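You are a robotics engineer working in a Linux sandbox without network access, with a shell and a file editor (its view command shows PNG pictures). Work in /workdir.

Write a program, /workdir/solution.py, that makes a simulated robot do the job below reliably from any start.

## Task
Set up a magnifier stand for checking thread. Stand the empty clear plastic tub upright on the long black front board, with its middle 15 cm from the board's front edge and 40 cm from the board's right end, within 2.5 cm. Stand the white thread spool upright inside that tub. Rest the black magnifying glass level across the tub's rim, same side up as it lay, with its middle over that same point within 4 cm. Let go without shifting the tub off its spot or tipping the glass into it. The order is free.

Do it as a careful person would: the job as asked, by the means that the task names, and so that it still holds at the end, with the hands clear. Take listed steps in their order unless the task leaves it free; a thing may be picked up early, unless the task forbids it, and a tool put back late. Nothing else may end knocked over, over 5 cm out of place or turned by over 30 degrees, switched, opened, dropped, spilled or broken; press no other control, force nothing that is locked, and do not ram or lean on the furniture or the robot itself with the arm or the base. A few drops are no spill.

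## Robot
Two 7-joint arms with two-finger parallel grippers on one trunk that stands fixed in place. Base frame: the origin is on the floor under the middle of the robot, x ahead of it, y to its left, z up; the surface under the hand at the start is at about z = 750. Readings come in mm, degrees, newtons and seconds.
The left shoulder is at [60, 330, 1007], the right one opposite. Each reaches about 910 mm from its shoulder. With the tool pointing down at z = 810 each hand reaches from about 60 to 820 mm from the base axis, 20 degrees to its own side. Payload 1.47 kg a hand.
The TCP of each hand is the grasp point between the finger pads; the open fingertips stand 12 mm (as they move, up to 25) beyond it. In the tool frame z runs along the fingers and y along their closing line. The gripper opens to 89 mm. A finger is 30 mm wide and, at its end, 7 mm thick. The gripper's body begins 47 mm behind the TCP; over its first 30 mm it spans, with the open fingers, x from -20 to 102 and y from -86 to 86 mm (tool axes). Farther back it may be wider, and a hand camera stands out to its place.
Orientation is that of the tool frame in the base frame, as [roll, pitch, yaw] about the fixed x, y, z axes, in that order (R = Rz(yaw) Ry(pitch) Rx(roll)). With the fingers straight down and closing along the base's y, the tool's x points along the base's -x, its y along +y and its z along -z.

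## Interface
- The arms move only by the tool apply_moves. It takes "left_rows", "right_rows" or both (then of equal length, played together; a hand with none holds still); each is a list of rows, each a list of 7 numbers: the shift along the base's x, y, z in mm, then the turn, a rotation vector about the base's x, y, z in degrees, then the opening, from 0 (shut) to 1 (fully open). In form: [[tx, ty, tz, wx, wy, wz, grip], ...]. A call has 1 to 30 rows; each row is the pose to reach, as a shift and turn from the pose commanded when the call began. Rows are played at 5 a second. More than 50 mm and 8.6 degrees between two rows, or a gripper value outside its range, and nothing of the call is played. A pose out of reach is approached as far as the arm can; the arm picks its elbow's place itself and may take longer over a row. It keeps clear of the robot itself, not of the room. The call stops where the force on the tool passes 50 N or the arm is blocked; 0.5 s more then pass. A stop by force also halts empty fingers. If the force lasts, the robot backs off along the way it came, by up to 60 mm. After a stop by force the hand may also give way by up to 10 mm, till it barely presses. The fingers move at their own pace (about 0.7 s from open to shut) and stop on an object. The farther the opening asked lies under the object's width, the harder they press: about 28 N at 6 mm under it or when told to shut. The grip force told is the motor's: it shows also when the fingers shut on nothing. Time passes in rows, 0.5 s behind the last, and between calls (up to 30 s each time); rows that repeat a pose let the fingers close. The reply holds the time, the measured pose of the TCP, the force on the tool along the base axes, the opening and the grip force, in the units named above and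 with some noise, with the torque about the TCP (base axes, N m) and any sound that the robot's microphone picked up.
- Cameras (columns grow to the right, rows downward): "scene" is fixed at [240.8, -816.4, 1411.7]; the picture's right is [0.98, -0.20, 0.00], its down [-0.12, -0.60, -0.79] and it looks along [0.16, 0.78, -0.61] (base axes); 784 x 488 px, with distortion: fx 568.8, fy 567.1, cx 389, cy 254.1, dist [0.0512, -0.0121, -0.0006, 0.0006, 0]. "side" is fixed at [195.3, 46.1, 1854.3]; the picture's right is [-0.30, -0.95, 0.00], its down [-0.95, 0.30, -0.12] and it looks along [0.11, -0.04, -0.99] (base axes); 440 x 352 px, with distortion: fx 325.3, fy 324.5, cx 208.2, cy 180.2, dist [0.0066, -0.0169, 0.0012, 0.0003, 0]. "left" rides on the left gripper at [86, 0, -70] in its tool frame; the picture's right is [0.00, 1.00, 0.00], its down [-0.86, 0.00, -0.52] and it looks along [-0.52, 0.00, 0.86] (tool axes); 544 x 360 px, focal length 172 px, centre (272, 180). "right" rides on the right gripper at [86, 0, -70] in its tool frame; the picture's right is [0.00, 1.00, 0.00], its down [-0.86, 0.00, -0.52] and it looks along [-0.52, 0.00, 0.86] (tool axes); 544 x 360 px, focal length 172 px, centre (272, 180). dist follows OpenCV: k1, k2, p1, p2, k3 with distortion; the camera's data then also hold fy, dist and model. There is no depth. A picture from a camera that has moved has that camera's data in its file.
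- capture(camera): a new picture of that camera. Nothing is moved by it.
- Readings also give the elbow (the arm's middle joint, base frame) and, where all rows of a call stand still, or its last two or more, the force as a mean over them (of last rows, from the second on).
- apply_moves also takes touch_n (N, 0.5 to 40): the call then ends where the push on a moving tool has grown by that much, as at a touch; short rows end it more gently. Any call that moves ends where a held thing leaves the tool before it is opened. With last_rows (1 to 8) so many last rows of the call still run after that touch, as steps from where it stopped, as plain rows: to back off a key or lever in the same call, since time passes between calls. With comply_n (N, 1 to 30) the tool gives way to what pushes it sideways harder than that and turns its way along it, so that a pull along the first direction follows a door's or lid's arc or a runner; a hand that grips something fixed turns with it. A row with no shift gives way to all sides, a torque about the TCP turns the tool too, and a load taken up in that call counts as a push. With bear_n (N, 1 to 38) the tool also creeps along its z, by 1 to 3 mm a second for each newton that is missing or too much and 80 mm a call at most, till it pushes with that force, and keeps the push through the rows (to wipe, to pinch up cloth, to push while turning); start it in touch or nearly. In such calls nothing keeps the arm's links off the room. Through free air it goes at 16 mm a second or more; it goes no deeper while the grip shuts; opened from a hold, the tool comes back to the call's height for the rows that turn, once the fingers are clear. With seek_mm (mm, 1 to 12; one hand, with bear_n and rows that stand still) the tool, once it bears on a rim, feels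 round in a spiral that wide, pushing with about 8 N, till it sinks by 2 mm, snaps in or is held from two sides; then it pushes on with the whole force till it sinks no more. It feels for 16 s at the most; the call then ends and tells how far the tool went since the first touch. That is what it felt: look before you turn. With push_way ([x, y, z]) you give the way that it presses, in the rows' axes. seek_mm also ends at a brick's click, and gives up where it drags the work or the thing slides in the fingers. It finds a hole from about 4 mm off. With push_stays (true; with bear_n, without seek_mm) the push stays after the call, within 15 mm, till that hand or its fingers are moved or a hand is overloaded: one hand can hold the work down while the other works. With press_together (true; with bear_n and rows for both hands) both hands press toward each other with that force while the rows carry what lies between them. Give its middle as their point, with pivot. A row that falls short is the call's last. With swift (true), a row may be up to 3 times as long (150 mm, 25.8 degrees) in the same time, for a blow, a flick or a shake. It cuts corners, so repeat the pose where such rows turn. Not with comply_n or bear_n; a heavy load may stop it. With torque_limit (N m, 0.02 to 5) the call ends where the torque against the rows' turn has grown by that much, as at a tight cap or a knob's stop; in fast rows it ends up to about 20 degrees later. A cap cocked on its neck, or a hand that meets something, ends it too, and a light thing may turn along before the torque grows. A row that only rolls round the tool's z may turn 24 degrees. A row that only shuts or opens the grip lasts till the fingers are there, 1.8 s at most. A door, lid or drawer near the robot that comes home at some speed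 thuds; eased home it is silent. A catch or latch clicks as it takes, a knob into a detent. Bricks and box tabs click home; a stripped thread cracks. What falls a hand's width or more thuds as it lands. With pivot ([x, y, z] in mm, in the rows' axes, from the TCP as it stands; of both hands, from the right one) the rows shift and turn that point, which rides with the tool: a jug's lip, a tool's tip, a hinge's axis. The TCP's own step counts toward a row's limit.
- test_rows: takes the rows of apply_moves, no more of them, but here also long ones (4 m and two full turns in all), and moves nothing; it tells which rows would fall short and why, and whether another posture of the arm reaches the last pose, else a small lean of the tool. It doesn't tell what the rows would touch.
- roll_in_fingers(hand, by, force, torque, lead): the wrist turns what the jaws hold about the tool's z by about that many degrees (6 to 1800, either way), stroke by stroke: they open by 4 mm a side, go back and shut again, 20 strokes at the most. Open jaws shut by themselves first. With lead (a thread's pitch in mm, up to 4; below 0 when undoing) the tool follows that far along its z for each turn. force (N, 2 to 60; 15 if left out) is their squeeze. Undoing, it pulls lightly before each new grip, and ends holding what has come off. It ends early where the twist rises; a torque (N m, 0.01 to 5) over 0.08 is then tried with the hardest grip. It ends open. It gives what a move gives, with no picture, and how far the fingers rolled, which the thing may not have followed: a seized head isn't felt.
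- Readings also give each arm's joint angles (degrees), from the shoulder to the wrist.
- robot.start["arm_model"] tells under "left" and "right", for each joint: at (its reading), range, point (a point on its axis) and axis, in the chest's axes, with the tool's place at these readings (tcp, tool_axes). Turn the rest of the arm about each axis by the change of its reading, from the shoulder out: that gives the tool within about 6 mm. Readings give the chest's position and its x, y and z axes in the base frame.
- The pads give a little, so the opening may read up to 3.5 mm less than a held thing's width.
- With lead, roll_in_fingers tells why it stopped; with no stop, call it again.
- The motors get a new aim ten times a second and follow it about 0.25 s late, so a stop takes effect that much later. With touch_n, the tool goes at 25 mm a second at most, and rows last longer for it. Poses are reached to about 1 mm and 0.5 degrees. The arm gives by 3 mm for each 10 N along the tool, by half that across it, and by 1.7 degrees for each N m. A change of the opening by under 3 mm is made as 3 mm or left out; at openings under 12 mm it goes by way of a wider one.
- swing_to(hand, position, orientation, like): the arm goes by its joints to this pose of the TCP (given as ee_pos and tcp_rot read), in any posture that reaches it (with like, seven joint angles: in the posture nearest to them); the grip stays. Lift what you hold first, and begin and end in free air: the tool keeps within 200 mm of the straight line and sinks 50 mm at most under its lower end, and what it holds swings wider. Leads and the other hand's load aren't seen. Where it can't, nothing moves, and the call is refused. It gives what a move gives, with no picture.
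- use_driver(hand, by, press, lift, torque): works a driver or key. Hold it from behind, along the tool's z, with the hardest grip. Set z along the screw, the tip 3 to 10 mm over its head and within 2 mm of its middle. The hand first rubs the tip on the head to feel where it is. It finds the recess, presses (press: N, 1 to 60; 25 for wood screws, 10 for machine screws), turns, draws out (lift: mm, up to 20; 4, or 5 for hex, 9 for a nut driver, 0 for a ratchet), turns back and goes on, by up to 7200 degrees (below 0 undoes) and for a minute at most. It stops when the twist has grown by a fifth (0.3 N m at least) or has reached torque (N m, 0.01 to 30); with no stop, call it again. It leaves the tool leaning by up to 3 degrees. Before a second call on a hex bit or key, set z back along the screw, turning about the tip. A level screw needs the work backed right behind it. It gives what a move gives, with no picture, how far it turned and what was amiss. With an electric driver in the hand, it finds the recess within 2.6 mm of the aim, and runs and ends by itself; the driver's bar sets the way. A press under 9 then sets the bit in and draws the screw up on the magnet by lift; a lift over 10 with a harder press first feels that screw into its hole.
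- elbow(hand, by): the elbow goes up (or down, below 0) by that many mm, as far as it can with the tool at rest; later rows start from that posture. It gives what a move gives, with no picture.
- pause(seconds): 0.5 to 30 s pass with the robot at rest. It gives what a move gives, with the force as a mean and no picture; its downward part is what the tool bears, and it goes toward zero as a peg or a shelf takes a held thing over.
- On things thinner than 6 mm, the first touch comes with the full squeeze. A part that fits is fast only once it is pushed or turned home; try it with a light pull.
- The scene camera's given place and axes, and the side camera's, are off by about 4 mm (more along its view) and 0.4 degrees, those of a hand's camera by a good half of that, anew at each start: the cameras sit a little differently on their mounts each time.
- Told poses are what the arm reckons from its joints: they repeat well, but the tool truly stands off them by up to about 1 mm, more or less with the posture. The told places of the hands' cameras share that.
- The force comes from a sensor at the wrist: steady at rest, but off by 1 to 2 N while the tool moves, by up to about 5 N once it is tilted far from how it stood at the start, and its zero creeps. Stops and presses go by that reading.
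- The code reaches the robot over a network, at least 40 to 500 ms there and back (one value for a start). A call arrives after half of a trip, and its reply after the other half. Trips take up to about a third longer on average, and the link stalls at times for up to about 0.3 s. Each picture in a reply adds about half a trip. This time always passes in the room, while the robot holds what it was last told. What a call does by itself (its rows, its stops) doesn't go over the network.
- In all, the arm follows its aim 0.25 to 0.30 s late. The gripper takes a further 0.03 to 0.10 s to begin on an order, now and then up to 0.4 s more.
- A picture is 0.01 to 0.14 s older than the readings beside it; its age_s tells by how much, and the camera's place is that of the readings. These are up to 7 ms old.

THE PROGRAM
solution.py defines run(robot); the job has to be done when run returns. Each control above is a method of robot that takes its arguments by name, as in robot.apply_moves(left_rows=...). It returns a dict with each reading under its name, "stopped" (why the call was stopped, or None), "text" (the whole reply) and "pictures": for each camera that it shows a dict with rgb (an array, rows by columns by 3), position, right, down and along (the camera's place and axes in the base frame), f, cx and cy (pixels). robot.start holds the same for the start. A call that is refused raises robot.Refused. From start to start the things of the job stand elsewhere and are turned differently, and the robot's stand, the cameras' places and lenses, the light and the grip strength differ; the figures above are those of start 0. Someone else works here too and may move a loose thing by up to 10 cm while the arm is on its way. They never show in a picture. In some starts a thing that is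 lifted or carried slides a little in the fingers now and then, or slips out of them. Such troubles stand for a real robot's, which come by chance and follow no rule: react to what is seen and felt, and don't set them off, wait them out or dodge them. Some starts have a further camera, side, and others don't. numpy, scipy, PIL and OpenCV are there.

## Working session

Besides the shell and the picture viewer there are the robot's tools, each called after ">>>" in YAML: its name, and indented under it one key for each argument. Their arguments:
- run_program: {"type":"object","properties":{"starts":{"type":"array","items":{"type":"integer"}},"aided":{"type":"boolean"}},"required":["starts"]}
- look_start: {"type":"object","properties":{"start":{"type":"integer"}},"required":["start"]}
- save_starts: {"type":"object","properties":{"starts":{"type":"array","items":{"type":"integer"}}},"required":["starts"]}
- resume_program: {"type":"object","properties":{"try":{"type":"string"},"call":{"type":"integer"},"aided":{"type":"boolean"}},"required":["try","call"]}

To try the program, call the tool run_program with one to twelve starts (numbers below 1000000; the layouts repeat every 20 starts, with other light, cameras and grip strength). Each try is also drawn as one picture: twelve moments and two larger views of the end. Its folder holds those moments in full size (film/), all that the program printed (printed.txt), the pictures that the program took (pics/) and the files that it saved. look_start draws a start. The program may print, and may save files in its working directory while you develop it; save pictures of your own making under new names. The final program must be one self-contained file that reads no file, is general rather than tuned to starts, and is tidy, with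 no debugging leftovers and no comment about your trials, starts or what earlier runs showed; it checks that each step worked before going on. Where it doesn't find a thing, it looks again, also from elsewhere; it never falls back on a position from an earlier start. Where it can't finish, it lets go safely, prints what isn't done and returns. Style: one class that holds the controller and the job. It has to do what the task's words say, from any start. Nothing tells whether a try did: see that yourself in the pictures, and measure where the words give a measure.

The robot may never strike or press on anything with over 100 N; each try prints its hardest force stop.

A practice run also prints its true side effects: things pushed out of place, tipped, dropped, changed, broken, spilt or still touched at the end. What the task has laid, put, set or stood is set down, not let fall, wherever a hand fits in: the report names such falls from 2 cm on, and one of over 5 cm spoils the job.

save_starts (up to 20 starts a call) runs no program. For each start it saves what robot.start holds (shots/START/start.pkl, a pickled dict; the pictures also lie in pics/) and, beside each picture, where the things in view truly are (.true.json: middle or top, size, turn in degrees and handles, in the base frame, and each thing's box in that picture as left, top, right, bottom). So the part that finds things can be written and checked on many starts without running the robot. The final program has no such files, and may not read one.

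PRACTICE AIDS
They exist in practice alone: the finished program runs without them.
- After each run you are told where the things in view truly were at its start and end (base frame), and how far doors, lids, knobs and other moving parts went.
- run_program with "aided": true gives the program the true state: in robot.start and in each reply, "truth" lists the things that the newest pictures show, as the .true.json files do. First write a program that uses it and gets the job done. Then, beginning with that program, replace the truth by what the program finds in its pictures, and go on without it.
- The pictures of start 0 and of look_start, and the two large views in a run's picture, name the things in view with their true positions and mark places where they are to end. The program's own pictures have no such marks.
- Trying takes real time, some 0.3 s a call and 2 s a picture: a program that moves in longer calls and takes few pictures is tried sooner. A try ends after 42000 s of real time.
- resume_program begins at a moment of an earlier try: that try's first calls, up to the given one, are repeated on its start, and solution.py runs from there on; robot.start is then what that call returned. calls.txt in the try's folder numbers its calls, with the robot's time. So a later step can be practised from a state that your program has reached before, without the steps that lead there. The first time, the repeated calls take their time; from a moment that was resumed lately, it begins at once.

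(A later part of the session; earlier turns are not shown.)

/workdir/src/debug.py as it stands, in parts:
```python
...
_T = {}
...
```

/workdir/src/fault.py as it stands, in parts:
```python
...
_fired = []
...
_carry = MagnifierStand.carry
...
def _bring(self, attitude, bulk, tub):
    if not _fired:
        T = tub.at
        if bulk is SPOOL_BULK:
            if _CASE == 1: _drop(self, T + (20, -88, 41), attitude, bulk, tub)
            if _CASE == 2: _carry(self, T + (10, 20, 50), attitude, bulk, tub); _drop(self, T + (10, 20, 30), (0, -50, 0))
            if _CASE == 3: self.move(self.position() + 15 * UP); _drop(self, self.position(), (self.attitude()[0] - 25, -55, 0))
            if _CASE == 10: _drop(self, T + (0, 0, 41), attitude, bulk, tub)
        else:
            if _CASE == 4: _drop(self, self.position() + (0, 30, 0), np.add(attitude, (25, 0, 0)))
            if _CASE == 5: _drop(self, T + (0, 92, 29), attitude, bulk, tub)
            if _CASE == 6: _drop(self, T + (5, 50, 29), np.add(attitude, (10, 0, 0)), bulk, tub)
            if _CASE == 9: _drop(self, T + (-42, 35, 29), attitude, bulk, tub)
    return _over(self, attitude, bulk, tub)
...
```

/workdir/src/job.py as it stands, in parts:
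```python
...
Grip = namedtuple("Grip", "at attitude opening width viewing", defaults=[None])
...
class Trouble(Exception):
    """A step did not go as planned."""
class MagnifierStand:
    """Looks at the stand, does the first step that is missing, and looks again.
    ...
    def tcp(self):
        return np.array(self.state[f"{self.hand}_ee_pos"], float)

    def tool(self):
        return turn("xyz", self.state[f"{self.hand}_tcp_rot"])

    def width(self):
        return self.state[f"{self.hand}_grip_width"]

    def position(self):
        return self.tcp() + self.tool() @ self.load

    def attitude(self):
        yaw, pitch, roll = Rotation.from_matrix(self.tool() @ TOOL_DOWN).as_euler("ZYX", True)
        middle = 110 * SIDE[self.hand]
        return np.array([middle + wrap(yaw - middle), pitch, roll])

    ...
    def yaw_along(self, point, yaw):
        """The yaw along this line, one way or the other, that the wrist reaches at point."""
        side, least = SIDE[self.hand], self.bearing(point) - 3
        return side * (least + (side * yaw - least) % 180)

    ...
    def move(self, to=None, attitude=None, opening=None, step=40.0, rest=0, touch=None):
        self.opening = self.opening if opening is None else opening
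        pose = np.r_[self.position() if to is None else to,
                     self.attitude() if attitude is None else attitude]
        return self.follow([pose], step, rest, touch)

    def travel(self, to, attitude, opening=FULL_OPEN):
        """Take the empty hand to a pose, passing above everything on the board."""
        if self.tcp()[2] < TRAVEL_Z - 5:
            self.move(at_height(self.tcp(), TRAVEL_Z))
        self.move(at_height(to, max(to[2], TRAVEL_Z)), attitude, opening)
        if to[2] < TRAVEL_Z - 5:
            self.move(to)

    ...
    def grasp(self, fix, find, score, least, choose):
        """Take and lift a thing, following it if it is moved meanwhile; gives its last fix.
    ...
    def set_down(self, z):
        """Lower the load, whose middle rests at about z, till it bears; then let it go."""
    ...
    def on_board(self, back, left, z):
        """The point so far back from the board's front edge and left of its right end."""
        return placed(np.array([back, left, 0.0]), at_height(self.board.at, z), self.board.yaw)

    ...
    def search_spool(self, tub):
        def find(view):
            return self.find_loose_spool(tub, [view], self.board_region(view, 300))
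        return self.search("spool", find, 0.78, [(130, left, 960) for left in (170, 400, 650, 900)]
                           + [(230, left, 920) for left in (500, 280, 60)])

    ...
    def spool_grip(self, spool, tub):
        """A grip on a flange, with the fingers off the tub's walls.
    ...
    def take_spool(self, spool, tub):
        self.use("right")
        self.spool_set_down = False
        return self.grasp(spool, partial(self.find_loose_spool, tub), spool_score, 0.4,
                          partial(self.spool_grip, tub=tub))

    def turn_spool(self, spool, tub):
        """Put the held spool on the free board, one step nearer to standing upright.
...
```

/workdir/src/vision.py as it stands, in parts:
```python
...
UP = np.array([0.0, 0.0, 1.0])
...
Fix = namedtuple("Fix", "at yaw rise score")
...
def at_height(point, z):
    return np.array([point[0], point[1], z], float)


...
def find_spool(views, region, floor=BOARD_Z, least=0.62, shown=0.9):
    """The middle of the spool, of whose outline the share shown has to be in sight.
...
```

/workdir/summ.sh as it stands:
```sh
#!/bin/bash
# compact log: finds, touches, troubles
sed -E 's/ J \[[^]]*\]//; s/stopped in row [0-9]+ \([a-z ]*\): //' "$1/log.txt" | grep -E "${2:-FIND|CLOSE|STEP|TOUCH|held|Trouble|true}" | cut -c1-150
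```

```bash
cd /workdir; ./summ.sh runs/015_start45 'STEP place|true glass|TOUCH|glass\(' | sed -E 's/ F \[[^]]*\]//; s/^ +//'| awk '/place_glass/{c=1} c' | head -12; grep -h -B4 'spool(1).*rise -90' runs/015_*/log.txt | grep -E ' R |FIND spool\(1\).*-90' | cut -c1-90 | tail -4; python3 - <<'E'
s=open('src/fault.py').read()
s=s.replace("""            if _CASE == 10:""","""            if _CASE == 11:   # on its head
                _fired.append(1); print('STEP <on its head>')
                here = self.on_board(150, 165, 790)
                self.move(here, (-20, 0, 0)); self.set_down(771.5)
                f = self.grasp(Fix(at_height(here, 771.5), 0, 90., 0), lambda v, r: find_spool(v, r), spool_score, .4, lambda f: self.spool_grip(f._replace(rise=-90.), tub))
                self.turn_spool(f, tub)
                f = self.take_spool(self.search_spool(tub), tub)
                self.move(at_height(self.position(), 790), (self.attitude()[0], 0, 0)); self.move(here, (-90, 70, 0)); self.set_down(771.5)
                raise Trouble('set on its head')
            if _CASE in (12, 13):   # lying against the outer wall, or in a corner of the tub
                _fired.append(1); print('STEP <lying>')
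                here = self.on_board(150, 165, 790)
                self.move(here, (-20, 0, 0)); self.set_down(771.5)
                f = self.grasp(Fix(at_height(here, 771.5), 0, 90., 0), lambda v, r: find_spool(v, r), spool_score, .4, lambda f: self.spool_grip(f._replace(rise=-90.), tub))
                self.turn_spool(f, tub)
                self.grasp(self.search_spool(tub), lambda v, r: find_spool(v, r), spool_score, .4, lambda f: Grip(f.at + 17 * UP, (self.yaw_along(f.at, f.yaw + 90), 0, 0), 59., 43.))
                if _CASE == 12:
                    _carry(self, T + (0, -112, -40), (-90, 0, 0), bulk, tub); self.set_down(764.)
                    self.travel(T + (0, -150, -38), (0, 0, 0), 0.); self.move(T + (0, -117, -38), step=2, rest=2); self.move(T + (0, -150, -38))
                else:
                    _carry(self, T + (14, 28, -30), (0, 0, 0), bulk, tub); self.set_down(768.)
                    self.travel(T + (18, -25, -34), (0, 0, 0), 0.); self.move(T + (18, 19, -34), step=2, rest=2); self.move(T + (0, 0, -34))
                    self.travel(T + (-20, 40, -34), (-90, 0, 0), 0.); self.move(T + (3, 40, -34), step=2, rest=2); self.move(T + (-10, 30, -34))
                raise Trouble('laid down')
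            if _CASE == 10:""")
open('src/fault.py','w').write(s)
E
cat src/vision.py src/job.py src/debug.py src/fault.py > solution.py; python3 -c "import solution"; rm -rf __pycache__
```

```text
STEP place_glass
FIND glass(1) [724.7 144.6 765.5] yaw -0.0 rise 3 score 0.72 err [ 4.7 -5.4 -6.5]
FIND glass(1) [723.9 144.5 765.5] yaw 0.1 rise 2 score 0.70 err [ 3.9 -5.5 -6.5]
true glass [720.0, 178.0, 772.0] 1.0 0
68 L 155.7 [706.7, 144.1, 801.1] [179.9, 0.0, -180.0] w 50.0 TOUCH 
true glass [720.0, 180.0, 772.0] 1.0 0
CLOSE d=4 glass(1) [720.7 148.3 772. ] yaw -0.8 rise 2 score 0.02 err [  0.7 -31.7   0. ]
FIND glass(1) [723.9 175.3 765.5] yaw 1.0 rise 2 score 0.69 err [ 3.9 -4.7 -6.5]
FIND glass(1) [724.1 174.9 765.5] yaw 1.3 rise 1 score 0.71 err [ 4.1 -5.1 -6.5]
CLOSE d=1 glass(1) [719.9 176.  772. ] yaw 1.9 rise 1 score 0.39 err [-0.1 -4.   0. ]
true glass [720.0, 176.0, 772.0] 3.0 0
true glass [720.0, 176.0, 788.0] 3.0 0
```

>>> run_program:
  starts: [11003,12008,13004,9012]
  aided: true

```text
start 11003: the program ran to its end; ended at 401 s after 191 calls; force stops 0; side effects: none; picture: runs/016_start11003/film.png
truly, at the start (base frame, mm): weighing tub middle [408.0, 364.0, 783.0], turned 0.0 degrees; dark front board top [375.0, 355.0, 750.0], turned -90.0 degrees; thread spool middle [355.0, -272.0, 771.0], turned 53.0 degrees; empty tub top [408.0, 364.0, 754.0], turned 0.0 degrees; magnifying glass middle [670.0, 50.0, 772.0], turned 0.0 degrees; size label middle [581.0, -185.0, 749.0], turned -16.0 degrees; size label middle [581.0, -125.0, 749.0], turned 26.0 degrees; size label middle [586.0, -154.0, 749.0], turned 21.0 degrees; size label middle [582.0, -215.0, 749.0], turned 0.0 degrees; size label middle [587.0,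 -95.0, 749.0], turned 19.0 degrees; size label middle [588.0, -245.0, 749.0], turned 20.0 degrees; kitchen scale tare button middle [569.0, -5.0, 764.0], slid to -0.0 (shut 0.0, open 2.0); size label middle [625.0, -154.0, 749.0], turned -2.0 degrees; sorting tray middle [625.0, -170.0, 753.0], turned -90.0 degrees; size label middle [626.0, -186.0, 749.0], turned 1.0 degrees; size label middle [626.0, -124.0, 749.0], turned -32.0 degrees
truly, at the end (base frame, mm): weighing tub middle [398.0, -90.0, 783.0], turned 0.0 degrees; dark front board top [375.0, 355.0, 750.0], turned -90.0 degrees; thread spool middle [398.0, -91.0, 775.0], turned 81.0 degrees; empty tub top [398.0, -90.0, 754.0], turned 0.0 degrees; magnifying glass middle [395.0, -92.0, 825.0], turned 0.0 degrees; pen middle [637.0, 430.0, 753.0], turned 14.0 degrees; marker middle [656.0, 395.0, 759.0], turned -70.0 degrees; notebook middle [635.0, 323.0, 754.0], turned -158.0 degrees; size label middle [588.0, -245.0, 749.0], turned 20.0 degrees; size label middle [582.0, -215.0, 749.0], turned 0.0 degrees; S and M label tub middle [712.0, 515.0, 790.0], turned -93.0 degrees; ledger middle [677.0, 334.0, 747.0], turned -90.0 degrees; size label middle [627.0, -245.0, 749.0], turned -21.0 degrees; marker cap middle [710.0, 414.0, 759.0], turned -70.0 degrees; size label middle [581.0, -185.0, 749.0], turned -16.0 degrees; size label middle [622.0, -215.0, 749.0], turned -34.0 degrees
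truly, parts that move: kitchen scale tare button slides from 0 (shut) to 2 (open) mm: -0 at the start, -0 to -0 on the way, -0 at the end
place_tub place_spool <on its head> turn_spool lay_aside [Trouble: set on its head.] let_go place_spool turn_spool lay_aside place_spool turn_spool lay_aside place_spool turn_spool (hole) lay_aside place_spool place_glass [The magnifier stand is set up.]

start 12008: the program ran to its end; ended at 447 s after 203 calls; force stops 0; side effects: none; picture: runs/016_start12008/film.png
truly, at the start (base frame, mm): weighing tub middle [460.0, 216.0, 783.0], turned 0.0 degrees; dark front board top [375.0, 355.0, 750.0], turned -90.0 degrees; thread spool middle [360.0, -349.0, 771.0], turned -180.0 degrees; empty tub top [460.0, 216.0, 754.0], turned 0.0 degrees; magnifying glass middle [670.0, 50.0, 772.0], turned 0.0 degrees; size label middle [581.0, -185.0, 749.0], turned -16.0 degrees; size label middle [582.0, -215.0, 749.0], turned 0.0 degrees; size label middle [586.0, -154.0, 749.0], turned 21.0 degrees; size label middle [581.0, -125.0, 749.0], turned 26.0 degrees; size label middle [588.0, -245.0, 749.0], turned 20.0 degrees; size label middle [587.0, -95.0, 749.0], turned 19.0 degrees; size label middle [622.0, -215.0, 749.0], turned -34.0 degrees; size label middle [626.0, -186.0, 749.0], turned 1.0 degrees; sorting tray middle [625.0, -170.0, 753.0], turned -90.0 degrees; size label middle [625.0, -154.0, 749.0], turned -2.0 degrees; size label middle [627.0, -245.0, 749.0], turned -21.0 degrees
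truly, at the end (base frame, mm): weighing tub middle [402.0, -86.0, 783.0], turned 0.0 degrees; dark front board top [375.0, 355.0, 750.0], turned -90.0 degrees; thread spool middle [402.0, -85.0, 775.0], turned 8.0 degrees; empty tub top [402.0, -86.0, 754.0], turned 0.0 degrees; magnifying glass middle [399.0, -88.0, 825.0], turned -1.0 degrees; pen middle [637.0, 430.0, 753.0], turned 14.0 degrees; marker middle [656.0, 395.0, 759.0], turned -70.0 degrees; notebook middle [635.0, 323.0, 754.0], turned -158.0 degrees; size label middle [588.0, -245.0, 749.0], turned 20.0 degrees; size label middle [582.0, -215.0, 749.0], turned 0.0 degrees; S and M label tub middle [712.0, 515.0, 790.0], turned -93.0 degrees; size label middle [627.0, -245.0, 749.0], turned -21.0 degrees; ledger middle [677.0, 334.0, 747.0], turned -90.0 degrees; size label middle [581.0, -185.0, 749.0], turned -16.0 degrees; marker cap middle [710.0, 414.0, 759.0], turned -70.0 degrees; size label middle [622.0, -215.0, 749.0], turned -34.0 degrees
truly, parts that move: kitchen scale tare button slides from 0 (shut) to 2 (open) mm: -0 at the start, -0 to -0 on the way, -0 at the end
place_tub place_spool <lying> turn_spool lay_aside [Trouble: laid down.] let_go place_tub lay_aside place_tub place_spool turn_spool (hole) lay_aside place_spool place_glass [The magnifier stand is set up.]

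start 13004: the program ran to its end; ended at 623 s after 263 calls; force stops 0; side effects: none; picture: runs/016_start13004/film.png
truly, at the start (base frame, mm): weighing tub middle [421.0, 316.0, 783.0], turned 0.0 degrees; dark front board top [375.0, 455.0, 750.0], turned -90.0 degrees; thread spool middle [299.0, -256.0, 771.0], turned 137.0 degrees; empty tub top [421.0, 316.0, 754.0], turned 0.0 degrees; magnifying glass middle [670.0, 150.0, 772.0], turned 0.0 degrees; size label middle [588.0, -145.0, 749.0], turned 20.0 degrees; size label middle [582.0, -115.0, 749.0], turned 0.0 degrees; size label middle [581.0, -85.0, 749.0], turned -16.0 degrees; size label middle [586.0, -54.0, 749.0], turned 21.0 degrees; size label middle [627.0, -145.0, 749.0], turned -21.0 degrees; size label middle [622.0, -115.0, 749.0], turned -34.0 degrees; size label middle [581.0, -25.0, 749.0], turned 26.0 degrees; size label middle [626.0, -86.0, 749.0], turned 1.0 degrees; sorting tray middle [625.0, -70.0, 753.0], turned -90.0 degrees; size label middle [625.0, -54.0, 749.0], turned -2.0 degrees; size label middle [663.0, -145.0, 749.0], turned -8.0 degrees
truly, at the end (base frame, mm): weighing tub middle [402.0, 15.0, 783.0], turned 1.0 degrees; dark front board top [375.0, 455.0, 750.0], turned -90.0 degrees; thread spool middle [401.0, 15.0, 775.0], turned 99.0 degrees; empty tub top [402.0, 15.0, 754.0], turned 1.0 degrees; magnifying glass middle [404.0, 14.0, 825.0], turned 1.0 degrees; notebook middle [635.0, 423.0, 754.0], turned -158.0 degrees; pen middle [637.0, 530.0, 753.0], turned 14.0 degrees; marker middle [656.0, 495.0, 759.0], turned -70.0 degrees; ledger middle [677.0, 434.0, 747.0], turned -90.0 degrees; plastic mailer middle [698.0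, 387.0, 753.0], its own corners [[651.0, 486.0, 761.0], [634.0, 298.0, 750.0], [744.0, 288.0, 750.0], [760.0, 477.0, 750.0]], 100% lying open; marker cap middle [710.0, 514.0, 759.0], turned -70.0 degrees; S and M label tub middle [712.0, 615.0, 790.0], turned -93.0 degrees
truly, parts that move: kitchen scale tare button slides from 0 (shut) to 2 (open) mm: -0 at the start, -0 to -0 on the way, -0 at the end
place_tub place_spool <lying> turn_spool lay_aside [Trouble: laid down.] let_go place_spool turn_spool (plain) lay_aside place_spool turn_spool (plain) lay_aside place_spool turn_spool (hole) lay_aside [Trouble: the right hand fell short of its aim.] let_go place_spool turn_spool (plain) lay_aside place_spool turn_spool (hole) lay_aside place_spool place_glass [The magnifier stand is set up.]

start 9012: the program ran to its end; ended at 297 s after 132 calls; force stops 0; side effects: none; picture: runs/016_start9012/film.png
truly, at the start (base frame, mm): weighing tub middle [366.0, 378.0, 783.0], turned 0.0 degrees; dark front board top [325.0, 405.0, 750.0], turned -90.0 degrees; thread spool middle [336.0, -374.0, 771.0], turned -100.0 degrees; empty tub top [366.0, 378.0, 754.0], turned 0.0 degrees; magnifying glass middle [620.0, 100.0, 772.0], turned 0.0 degrees; size label middle [531.0, -135.0, 749.0], turned -16.0 degrees; size label middle [532.0, -165.0, 749.0], turned 0.0 degrees; size label middle [536.0, -104.0, 749.0], turned 21.0 degrees; size label middle [531.0, -75.0, 749.0], turned 26.0 degrees; size label middle [538.0, -195.0, 749.0], turned 20.0 degrees; size label middle [537.0, -45.0, 749.0], turned 19.0 degrees; kitchen scale tare button middle [519.0, 45.0, 764.0], slid to -0.0 (shut 0.0, open 2.0); tape roll middle [670.0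, 145.0, 1327.0], turned -71.0 degrees; size label middle [575.0, -104.0, 749.0], turned -2.0 degrees; size label middle [572.0, -165.0, 749.0], turned -34.0 degrees; size label middle [576.0, -136.0, 749.0], turned 1.0 degrees
truly, at the end (base frame, mm): weighing tub middle [356.0, -44.0, 783.0], turned -2.0 degrees; dark front board top [325.0, 405.0, 750.0], turned -90.0 degrees; thread spool middle [326.0, -57.0, 775.0], turned -119.0 degrees; empty tub top [356.0, -44.0, 754.0], turned -2.0 degrees; magnifying glass middle [354.0, -42.0, 825.0], turned -2.0 degrees; pen middle [587.0, 480.0, 753.0], turned 14.0 degrees; marker middle [606.0, 445.0, 759.0], turned -70.0 degrees; notebook middle [585.0, 373.0, 754.0], turned -158.0 degrees; ledger middle [627.0, 384.0, 747.0], turned -90.0 degrees; marker cap middle [660.0, 464.0, 759.0], turned -70.0 degrees; S and M label tub middle [662.0, 565.0, 790.0], turned -93.0 degrees; plastic mailer middle [648.0, 337.0, 753.0], its own corners [[601.0, 436.0, 761.0], [584.0, 248.0, 750.0], [694.0, 238.0, 750.0], [710.0, 427.0, 750.0]], 100% lying open; size label middle [538.0, -195.0, 749.0], turned 20.0 degrees; size label middle [532.0, -165.0, 749.0], turned 0.0 degrees; size label middle [577.0, -195.0, 749.0], turned -21.0 degrees; size label middle [572.0, -165.0, 749.0], turned -34.0 degrees
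truly, parts that move: kitchen scale tare button slides from 0 (shut) to 2 (open) mm: -0 at the start, -0 to -0 on the way, -0 at the end
place_tub place_spool place_glass <drop9> [Trouble: the load slipped out of the fingers.] let_go remove_glass lay_aside place_glass [The magnifier stand is set up.]
```

```bash
cd /workdir; grep -B9 -A9 'fell short' runs/016_start13004/log.txt | sed -E 's/ F \[[^]]*\]//; s/^ +//' | cut -c1-190; echo; ./summ.sh runs/016_start11003 'STEP (place|turn|\()|true spool|Trouble' | sed -E 's/^ +//; s/true spool //' | awk '/its head\./{c=1} /place_glass/{c=0} c' | tr '\n' ';' | cut -c1-1100; echo; grep -h -E ' R .*, -(69|70)\.[0-9], .*TOUCH' runs/01[2-6]*/log.txt | sed -E 's/ F \[[^]]*\]//' | cut -c1-130
```

```text
STEP turn_spool
158 capture right view 39
true spool [404.0, -225.0, 780.0] -109.0 90
STEP (hole)
159 R 366.6 [395.7, -222.2, 811.7] [179.8, -0.2, 159.4] w 27.5 J [10, -5, 8, 152, 2, 33, -143]  
true spool [404.0, -225.0, 791.0] -79.0 69
STEP lay_aside
160 R 371.5 [407.2, -245.2, 812.6] [178.4, -70.0, 91.5] w 27.2 J [-16, 22, -4, 139, 65, 79, -162]  
true spool [408.0, -226.0, 775.0] -112.0 30
Trouble: the right hand fell short of its aim.
STEP let_go
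161 R 372.7 [407.4, -245.1, 812.4] [177.8, -70.2, 92.1] w 27.5 J [-17, 22, -4, 139, 65, 79, -163] stopped in row 2 (right hand): TOUCH 
true spool [408.0, -225.0, 775.0] -112.0 33
162 R 374.2 [407.1, -245.2, 812.5] [177.8, -70.1, 92.0] w 47.6 J [-17, 22, -4, 139, 65, 79, -162]  
true spool [400.0, -238.0, 764.0] -14.0 90
163 R 376.1 [407.1, -311.8, 836.1] [177.8, -70.1, 92.0] w 47.6 J [-22, 21, -9, 134, 56, 86, -160]  
STEP survey
164 R 377.4 [406.9, -311.0, 890.1] [177.9, -70.0, 91.9] w 47.6 J [-22, 12, -10, 135, 55, 90, -154]  
165 R 382.9 [429.0, -100.4, 940.0] [-179.8, -0.1, -180.0] w 88.7 J [12, -5, 20, 127, 2, 58, -150]  

Trouble: set on its head.;STEP place_spool;[397.0, -300.0, 772.0] 50.0 180;[396.0, -300.0, 788.0] 49.0 180;STEP turn_spool;[397.0, -300.0, 791.0] 50.0 180;[400.0, -325.0, 787.0] 11.0 180;[400.0, -325.0, 772.0] 11.0 180;[400.0, -324.0, 771.0] 11.0 180;STEP place_spool;[399.0, -326.0, 772.0] 12.0 180;[400.0, -326.0, 787.0] 12.0 180;STEP turn_spool;[400.0, -326.0, 792.0] 13.0 160;[399.0, -324.0, 778.0] 1.0 90;[398.0, -324.0, 765.0] 0.0 90;[399.0, -324.0, 764.0] 1.0 90;STEP place_spool;[398.0, -324.0, 764.0] 3.0 90;[399.0, -324.0, 780.0] 3.0 90;STEP turn_spool;STEP (hole);[399.0, -325.0, 791.0] 44.0 70;[399.0, -324.0, 786.0] 70.0 1;[399.0, -324.0, 772.0] 70.0 1;[399.0, -324.0, 771.0] 70.0 0;STEP place_spool;[399.0, -325.0, 772.0] 70.0 0;[399.0, -325.0, 788.0] 70.0 0;[398.0, -92.0, 857.0] 81.0 1;[397.0, -92.0, 806.0] 81.0 1;[398.0, -92.0, 775.0] 81.0 1;[398.0, -91.0, 775.0] 81.0 0;

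113 R 246.7 [451.1, -339.2, 787.0] [-179.4, -70.1, 89.7] w 27.5 J [0, 41, -33, 119, 66, 100, -166] stopped in row 9 (right hand): 
93 R 192.0 [401.7, -339.6, 786.4] [-179.7, -69.6, 89.7] w 27.7 J [9, 42, -45, 127, 67, 104, -174] stopped in row 9 (right hand): T
53 R 237.9 [348.8, -287.8, 792.1] [179.5, -69.7, 90.6] w 27.6 J [86, -42, -122, 148, 26, 55, -144] stopped in row 6 (right hand): 
55 R 240.4 [348.9, -287.7, 792.1] [179.5, -69.7, 90.7] w 27.6 J [86, -42, -122, 148, 26, 55, -144] stopped in row 3 (right hand): 
64 R 130.5 [398.9, -340.1, 774.9] [178.9, -70.5, 90.9] w 27.2 J [-28, 33, -6, 128, 54, 84, -166] stopped in row 7 (right hand): TO
79 R 159.9 [398.3, -340.6, 789.9] [-179.4, -69.9, 89.3] w 27.6 J [-43, 30, 9, 130, 48, 79, -160] stopped in row 8 (right hand): TO
119 R 243.3 [398.6, -340.7, 773.4] [-179.3, -69.6, 89.8] w 27.2 J [-28, 33, -6, 128, 54, 84, -166] stopped in row 8 (right hand): 
139 R 286.4 [398.8, -341.6, 788.7] [179.8, -70.0, 90.6] w 27.6 J [-40, 30, 5, 130, 49, 81, -162] stopped in row 8 (right hand): TO
64 R 132.2 [401.0, -338.5, 773.8] [179.7, -69.8, 90.4] w 27.2 J [-28, 33, -6, 128, 54, 83, -166] stopped in row 7 (right hand): TO
149 R 324.4 [403.1, -339.7, 808.5] [-179.6, -70.1, 89.7] w 27.6 J [2, 34, -38, 128, 62, 99, -169] stopped in row 2 (right hand): T
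151 R 326.7 [401.7, -339.0, 807.5] [-179.6, -70.1, 89.7] w 27.6 J [2, 34, -38, 128, 62, 99, -169] stopped in row 4 (right hand): T
74 R 164.1 [403.0, -242.2, 773.6] [-179.2, -69.8, 89.4] w 27.2 J [-22, 28, 2, 137, 65, 75, -165] stopped in row 7 (right hand): TO
161 R 372.7 [407.4, -245.1, 812.4] [177.8, -70.2, 92.1] w 27.5 J [-17, 22, -4, 139, 65, 79, -163] stopped in row 2 (right hand): T
202 R 473.9 [403.0, -241.7, 800.1] [-180.0, -69.8, 89.8] w 27.5 J [-45, 25, 25, 140, 59, 68, -159] stopped in row 3 (right hand): 
204 R 476.5 [403.0, -241.6, 800.0] [-180.0, -69.8, 89.8] w 27.5 J [-45, 25, 25, 140, 59, 68, -159] stopped in row 3 (right hand): 
```

```bash
cd /workdir; sed -E 's/ J \[[^]]*\]//; s/^ +//; s/stopped in row ([0-9]+) \([a-z ]*\):/r\1/' runs/016_start13004/log.txt | grep -E -A14 '^15[56] R' | grep -E '^1[56][0-9] R|CLOSE' | head -8 | cut -c1-140; echo;  sed -E 's/ J \[[^]]*\]//; s/^ +//; s/stopped in row ([0-9]+) \([a-z ]*\):/r\1/' runs/016_start13004/log.txt | awk '/^196 /{c=1} /^207 /{c=0} c' | cut -c1-140; echo; sed -E 's/ J \[[^]]*\]//; s/^ +//; s/stopped in row ([0-9]+) \([a-z ]*\):/r\1/' runs/016_start12008/log.txt | awk '/^143 /{c=1} /^154 /{c=0} c' | cut -c1-140
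```

```text
156 R 363.1 [389.2, -220.0, 780.1] [-179.9, 20.1, 159.4] F [0.3, -0.7, 0.0] w 27.5  
157 R 364.6 [389.4, -220.2, 796.7] [-179.8, 20.1, 159.5] F [0.5, -0.6, -0.3] w 27.5  
159 R 366.6 [395.7, -222.2, 811.7] [179.8, -0.2, 159.4] F [0.2, -0.6, 0.1] w 27.5  
160 R 371.5 [407.2, -245.2, 812.6] [178.4, -70.0, 91.5] F [-1.2, -7.8, 25.5] w 27.2  

196 capture right view 50
CLOSE d=0 spool(1) [ 404.6 -225.6  764. ] yaw 160.0 rise 0 score 0.83 err [ 1.6 -0.6  0. ]
197 R 464.1 [390.0, -220.6, 780.7] [-180.0, 20.2, 159.7] F [0.4, -0.5, 0.1] w 27.5  
true spool [404.0, -225.0, 764.0] -109.0 90
198 R 465.6 [389.8, -220.2, 796.4] [-180.0, 20.2, 159.7] F [0.0, -0.5, -0.5] w 27.5  
true spool [403.0, -225.0, 779.0] -109.0 90
STEP turn_spool
199 capture right view 51
true spool [404.0, -225.0, 779.0] -109.0 90
STEP (hole)
200 R 467.6 [396.7, -223.0, 812.3] [179.9, 0.1, 159.8] F [0.3, -0.3, -0.2] w 27.5  
true spool [404.0, -225.0, 791.0] -175.0 70
STEP lay_aside
201 R 472.4 [403.2, -241.9, 803.8] [179.9, -69.8, 89.8] F [-0.4, -2.2, -0.1] w 27.5  
true spool [403.0, -226.0, 772.0] 99.0 0
202 R 473.9 [403.0, -241.7, 800.1] [-180.0, -69.8, 89.8] F [-0.6, -2.0, 1.0] w 27.5 r3 TOUCH 
true spool [403.0, -227.0, 772.0] 99.0 0
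203 R 475.0 [403.0, -241.7, 802.3] [179.9, -69.7, 89.9] F [-0.5, -2.0, -0.4] w 27.5  
true spool [403.0, -227.0, 774.0] 99.0 0
204 R 476.5 [403.0, -241.6, 800.0] [-180.0, -69.8, 89.8] F [-0.3, -2.1, 0.7] w 27.5 r3 TOUCH 
true spool [403.0, -227.0, 772.0] 99.0 0
205 R 478.0 [403.0, -241.5, 800.0] [-180.0, -69.7, 89.8] F [-0.3, -2.0, 0.0] w 47.3  
true spool [403.0, -227.0, 771.0] 99.0 0
206 R 480.1 [402.9, -307.6, 824.5] [179.9, -69.7, 89.9] F [-0.5, -2.0, -0.3] w 47.3  
STEP survey

143 capture right view 34
CLOSE d=3 spool(1) [ 399.7 -319.4  764. ] yaw 179.9 rise 0 score 0.82 err [-2.3 -0.4  0. ]
144 R 315.1 [388.4, -320.2, 781.7] [179.9, 20.1, 179.9] F [-1.0, 0.2, 4.9] w 27.6  
true spool [403.0, -320.0, 764.0] 91.0 90
145 R 316.4 [387.4, -319.8, 797.3] [179.9, 20.1, 179.9] F [-0.5, 0.5, -0.4] w 27.6  
true spool [402.0, -319.0, 780.0] 91.0 90
STEP turn_spool
146 capture right view 35
STEP (hole)
147 R 318.0 [394.1, -319.5, 812.7] [-180.0, 0.0, 179.8] F [0.0, -0.2, -0.3] w 27.6  
true spool [402.0, -319.0, 791.0] 91.0 70
STEP lay_aside
148 R 323.3 [401.9, -339.9, 808.9] [179.9, -70.6, 90.2] F [-5.7, -1.2, 17.8] w 27.6  
true spool [407.0, -325.0, 775.0] 1.0 22
149 R 324.4 [403.1, -339.7, 808.5] [-179.6, -70.1, 89.7] F [-1.2, -0.3, 0.3] w 27.6 r2 TOUCH 
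true spool [407.0, -325.0, 776.0] 1.0 21
150 R 325.3 [401.4, -338.9, 810.1] [-179.6, -70.1, 89.7] F [-1.9, -0.1, -0.1] w 27.2  
true spool [406.0, -324.0, 777.0] 1.0 21
151 R 326.7 [401.7, -339.0, 807.5] [-179.6, -70.1, 89.7] F [-1.8, -0.1, 0.6] w 27.6 r4 TOUCH 
true spool [406.0, -324.0, 775.0] 1.0 21
152 R 328.6 [401.6, -339.0, 807.5] [-179.6, -70.1, 89.7] F [-1.6, -0.2, 0.1] w 48.0  
true spool [412.0, -318.0, 771.0] -2.0 0
153 R 330.3 [401.9, -405.3, 831.5] [-179.9, -70.0, 89.9] F [-1.7, 0.2, 0.1] w 48.0  
STEP survey
```

```bash
cd /workdir; cat > src/exp.py <<'E'

def _exp(self):
    self.hand='right'; self.opening=14.
    self.robot.capture(camera='right')
    sp=lambda: np.array(_T['spool'][0],float)
    self.load=(sp()-self.tcp())@self.tool(); here=sp(); y0=self.attitude()[0]
    for k in range(0,11):
        try: self.move(here+(0,0,-.4*k),(y0+(-90-y0)*k/10,7*k,0),step=18)
        except Trouble as t: print('STEP',t)
        s=self.state
        print('STEP |',k,((sp()-self.tcp())@self.tool()).round(1),_T['spool'][2],s['right_ft_force'],s['right_grasp_force'],self.width())
    self.robot.capture(camera='right')
MagnifierStand.run=_exp
E
cat src/vision.py src/job.py src/debug.py src/exp.py > solution.py; sed -n 199,202p runs/016_start13004/calls.txt
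```

```text
199 465.9 s capture
200 467.6 s apply_moves
201 472.4 s apply_moves
202 473.9 s apply_moves
```

>>> resume_program:
  try: "runs/016_start13004"
  call: 200
  aided: true

```text
start 13004: the program ran to its end; ended at 484 s after 13 calls; force stops 0; side effects: thread spool is still touched; picture: runs/017_start13004/film.png
truly, at the start (base frame, mm): weighing tub middle [421.0, 316.0, 783.0], turned 0.0 degrees; dark front board top [375.0, 455.0, 750.0], turned -90.0 degrees; thread spool middle [299.0, -256.0, 771.0], turned 137.0 degrees; empty tub top [421.0, 316.0, 754.0], turned 0.0 degrees; magnifying glass middle [670.0, 150.0, 772.0], turned 0.0 degrees; size label middle [588.0, -145.0, 749.0], turned 20.0 degrees; size label middle [582.0, -115.0, 749.0], turned 0.0 degrees; size label middle [581.0, -85.0, 749.0], turned -16.0 degrees; size label middle [586.0, -54.0, 749.0], turned 21.0 degrees; size label middle [627.0, -145.0, 749.0], turned -21.0 degrees; size label middle [622.0, -115.0, 749.0], turned -34.0 degrees; size label middle [581.0, -25.0, 749.0], turned 26.0 degrees; size label middle [626.0, -86.0, 749.0], turned 1.0 degrees; sorting tray middle [625.0, -70.0, 753.0], turned -90.0 degrees; size label middle [625.0, -54.0, 749.0], turned -2.0 degrees; size label middle [663.0, -145.0, 749.0], turned -8.0 degrees
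truly, at the end (base frame, mm): weighing tub middle [402.0, 15.0, 783.0], turned 1.0 degrees; dark front board top [375.0, 455.0, 750.0], turned -90.0 degrees; thread spool middle [405.0, -228.0, 773.0], turned 99.0 degrees; empty tub top [402.0, 15.0, 754.0], turned 1.0 degrees; magnifying glass middle [670.0, 150.0, 772.0], turned 0.0 degrees; size label middle [588.0, -145.0, 749.0], turned 20.0 degrees; size label middle [582.0, -115.0, 749.0], turned 0.0 degrees; size label middle [581.0, -85.0, 749.0], turned -16.0 degrees; size label middle [627.0, -145.0, 749.0], turned -21.0 degrees; size label middle [622.0, -115.0, 749.0], turned -34.0 degrees; size label middle [586.0, -54.0, 749.0], turned 21.0 degrees; size label middle [626.0, -86.0, 749.0], turned 1.0 degrees; size label middle [663.0, -145.0, 749.0], turned -8.0 degrees; sorting tray middle [625.0, -70.0, 753.0], turned -90.0 degrees; size label middle [581.0, -25.0, 749.0], turned 26.0 degrees; size label middle [625.0, -54.0, 749.0], turned -2.0 degrees
truly, parts that move: kitchen scale tare button slides from 0 (shut) to 2 (open) mm: -0 at the start, -0 to -0 on the way, -0 at the end
| 0 [-7.4  0.6 21.4] 70 [0.0, -0.3, -0.2] 28.0 27.5 | 1 [-7.7  0.9 21.4] 62 [0.3, -0.4, -0.1] 28.1 27.5 | 2 [-6.8  0.6 20.7] 56 [0.0, -0.5, 0.0] 27.9 27.5 | 3 [-7.6  0.1 20.6] 48 [0.0, -0.5, 0.1] 28.5 27.5 | 4 [-7.7  0.7 20.9] 42 [0.2, -0.7, 0.2] 27.7 27.5 | 5 [-7.6  0.2 20.5] 35 [-0.1, -0.7, 0.1] 27.9 27.5 | 6 [-7.5 -0.2 20.9] 28 [-0.2, -0.7, 0.1] 28.5 27.5 | 7 [-7.9  0.8 21. ] 21 [-0.7, -1.2, -0.2] 27.8 27.5 | 8 [-8.1 -0.  21. ] 14 [-0.4, -1.3, -0.1] 27.8 27.5 | 9 [-22.3   0.5  25.8] 2 [-0.3, -1.7, 0.4] 27.4 27.5 | 10 [-22.8   0.1  25. ] 9 [0.8, -3.5, 3.3] 27.9 27.5
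```

```bash
cd /workdir; cat src/vision.py src/job.py > solution.py; python3 -c "import solution"; rm -rf __pycache__; python3 -m pyflakes solution.py 2>&1 | head; python3 - <<'E'
import re,ast
s=open('/workdir/solution.py').read()
t=ast.parse(s); names=set()
for n in ast.walk(t):
    if isinstance(n,(ast.FunctionDef,ast.ClassDef)): names.add(n.name)
    if isinstance(n,ast.Name) and isinstance(n.ctx,ast.Store): names.add(n.id)
    if isinstance(n,ast.alias): names.add(n.asname or n.name)
print('used once:',[n for n in names if len(re.findall(r'\b'+n+r'\b',s))<2]); print(len(s.split('\n')),'lines, widest',max(map(len,s.split('\n'))))
E
sed -n '1,50p' src/job.py; sed -n '/def grasp/,/def on_board/p' src/job.py
```

```text
python3.13: No module named pyflakes
used once: ['__init__']
948 lines, widest 108


# ---------------------------------------------------------------- the job

SIDE = {"left": 1, "right": -1}
SHOULDER = (60.0, 330.0)
FULL_OPEN = 89.0
TOOL_DOWN = np.diag([-1.0, 1.0, -1.0])
TRAVEL_Z = 890.0
HOVER = 105.0
LIFT = 16.0
OVER_RIM = 20.0
ASIDE = 235.0
LEAN = 20.0
TO_FLANGE = 9.0  # a finger at the middle of a lying spool would jam between its flanges
TUB_TOLERANCE = 14.0
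GLASS_TOLERANCE = 24.0
ROUNDS = 24
PARK = (360.0, 450.0, 1000.0)
PARK_JOINTS = [-22.0, -28.0, 0.0, 140.0, 0.0, 68.0, -157.0]

# Where and how the TCP takes a thing, how far the fingers open, the width they should meet, and
# the attitude for the look from above, if that is another.
Grip = namedtuple("Grip", "at attitude opening width viewing", defaults=[None])
# What a carried thing sweeps with the fingers: a level capsule along the hand's heading.
Bulk = namedtuple("Bulk", "half_length radius half_height")
SPOOL_BULK = Bulk(0.0, 35.0, SPOOL_HALF)
GLASS_BULK = Bulk(LENS_AT, LENS_RADII[1], GLASS_HALF_THICK)

STEPS = ("the tub standing on its spot", "the spool upright in the tub",
         "the magnifying glass level across the rim")


class Trouble(Exception):
    """A step did not go as planned."""


class MagnifierStand:
    """Looks at the stand, does the first step that is missing, and looks again.

    One hand works at a time while the other is parked. Its attitude is a yaw, pitch and roll from
    pointing straight down. While it holds a thing, positions are those of that thing's middle.
    """

    def __init__(self, robot):
        self.robot = robot
        self.state = robot.start
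        self.hand = "left"
        self.opening = FULL_OPEN
        self.load = np.zeros(3)
    def grasp(self, fix, find, score, least, choose):
        """Take and lift a thing, following it if it is moved meanwhile; gives its last fix.

        find(views, region) finds it, choose(fix) gives the Grip, and with the fingers around it
        its score must reach least, unless a second look from above shows it unmoved.
        """
        misses = 0
        for _ in range(7):
            grip = choose(fix)
            viewing = grip.viewing or grip.attitude
            self.travel(grip.at + HOVER * turn("ZYX", viewing)[:, 2], viewing, grip.opening)
            old, fix = fix, find([self.look()], around(fix.at, 130))
            if fix is None:
                raise Trouble("the thing to take is no longer in sight")
            if flat_distance(old.at, fix.at) > 15:
                misses = 0
                continue
            grip = choose(fix)
            back = turn("ZYX", grip.attitude)[:, 2]
            self.move(grip.at + 65 * back, grip.attitude, grip.opening)
            if not self.move(grip.at - 6 * max(misses - 1, 0) * back, step=4, touch=3):
                self.move(self.tcp() + 2 * back)
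            close = refine([self.look()], score, fix, free_z=5)
            there = close.score > least and flat_distance(close.at, fix.at) < 20
            if (there or misses) and (self.tcp() - grip.at) @ back < 15:
                self.move(opening=max(grip.width - 14, 0), rest=2)
                if abs(self.width() - grip.width) < 3 + grip.width / 10:
                    self.held_width, self.load = self.width(), (fix.at - self.tcp()) @ self.tool()
                    self.move(self.position() + LIFT * UP, step=6)
                    return fix
                self.move(opening=grip.opening, rest=1)
            self.move(grip.at + 65 * back, step=20)
            misses += 1
        raise Trouble("no good grip was found")

    def carry(self, to, attitude, bulk, tub):
        """Bring the load to a pose, rising over the rim only where the tub is in the way."""
        line = np.linspace(np.r_[self.position(), self.attitude()], np.r_[to, attitude], 50)
        spine = np.linspace(-1, 1, 7)[:, None] * bulk.half_length
        near = [i for i, pose in enumerate(line)
                if tub_gap(tub, pose[:3] + spine * heading(pose[3])).min() < bulk.radius + 15]
        corners = []
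        if near:
            first, last = line[max(near[0] - 1, 0)], line[min(near[-1] + 1, len(line) - 1)]
            droop = 2 * bulk.half_length * abs(np.sin(np.radians(first[4] - attitude[1])))
            high = RIM_Z + OVER_RIM + bulk.half_height + droop
            corners = [np.r_[pose[:2], z, pose[3:]]
                       for pose, z in ((first, line[0, 2]), (first, high), (last, high), (last, to[2]))]
        self.follow(corners + [line[-1]], 18)

    def set_down(self, z):
        """Lower the load, whose middle rests at about z, till it bears; then let it go."""
        if self.position()[2] > z + 35:
            self.move(at_height(self.position(), z + 30), step=16)
        below = at_height(self.position(), z - 15)
        self.move(below, step=2.5, touch=3)
        if self.position()[2] > z + 5:
            self.move(self.position() + 2 * UP)
            self.move(below, step=2.0, touch=4)
        self.release()

    def release(self):
        self.held_width, self.load = None, np.zeros(3)
        self.move(opening=min(max(self.width() + 20, 40), FULL_OPEN), rest=1)
        self.move(self.tcp() - 70 * self.tool()[:, 2], step=16)

    def let_go(self):
        """After a trouble: put down what is still held, and get the hand clear."""
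        with suppress(Trouble, self.robot.Refused):
            if self.holding():
                self.move(at_height(self.position(), BOARD_Z), step=3, touch=3)
        with suppress(Trouble, self.robot.Refused):
            if self.held_width is not None or self.tcp()[2] < TRAVEL_Z - 5:
                self.release()

    def lay_aside(self, side, attitude, bulk, tub, z):
        """Put the load on the free board to one side of the spot."""
        place = self.on_board(SPOT_FROM_CORNER[0], SPOT_FROM_CORNER[1] + side * ASIDE, z + LIFT)
        self.carry(place, attitude, bulk, tub)
        self.set_down(z)

    def bring_over_tub(self, attitude, bulk, tub):
        """Carry the load over the tub's middle; if the tub has been moved, give its new fix."""
        self.carry(at_height(tub.at, RIM_Z + OVER_RIM + bulk.half_height), attitude, bulk, tub)
        views = [self.look()]
        now = (best_of([refine(views, tub_score, tub, RIM_Z, 10)], 0.5)
               or find_tub(views, around(tub.at, 130), 0.45))
        return now if now and flat_distance(now.at, tub.at) > TUB_TOLERANCE else None

    # ------------------------------------------------------------ looking for things

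    def on_board(self, back, left, z):
```

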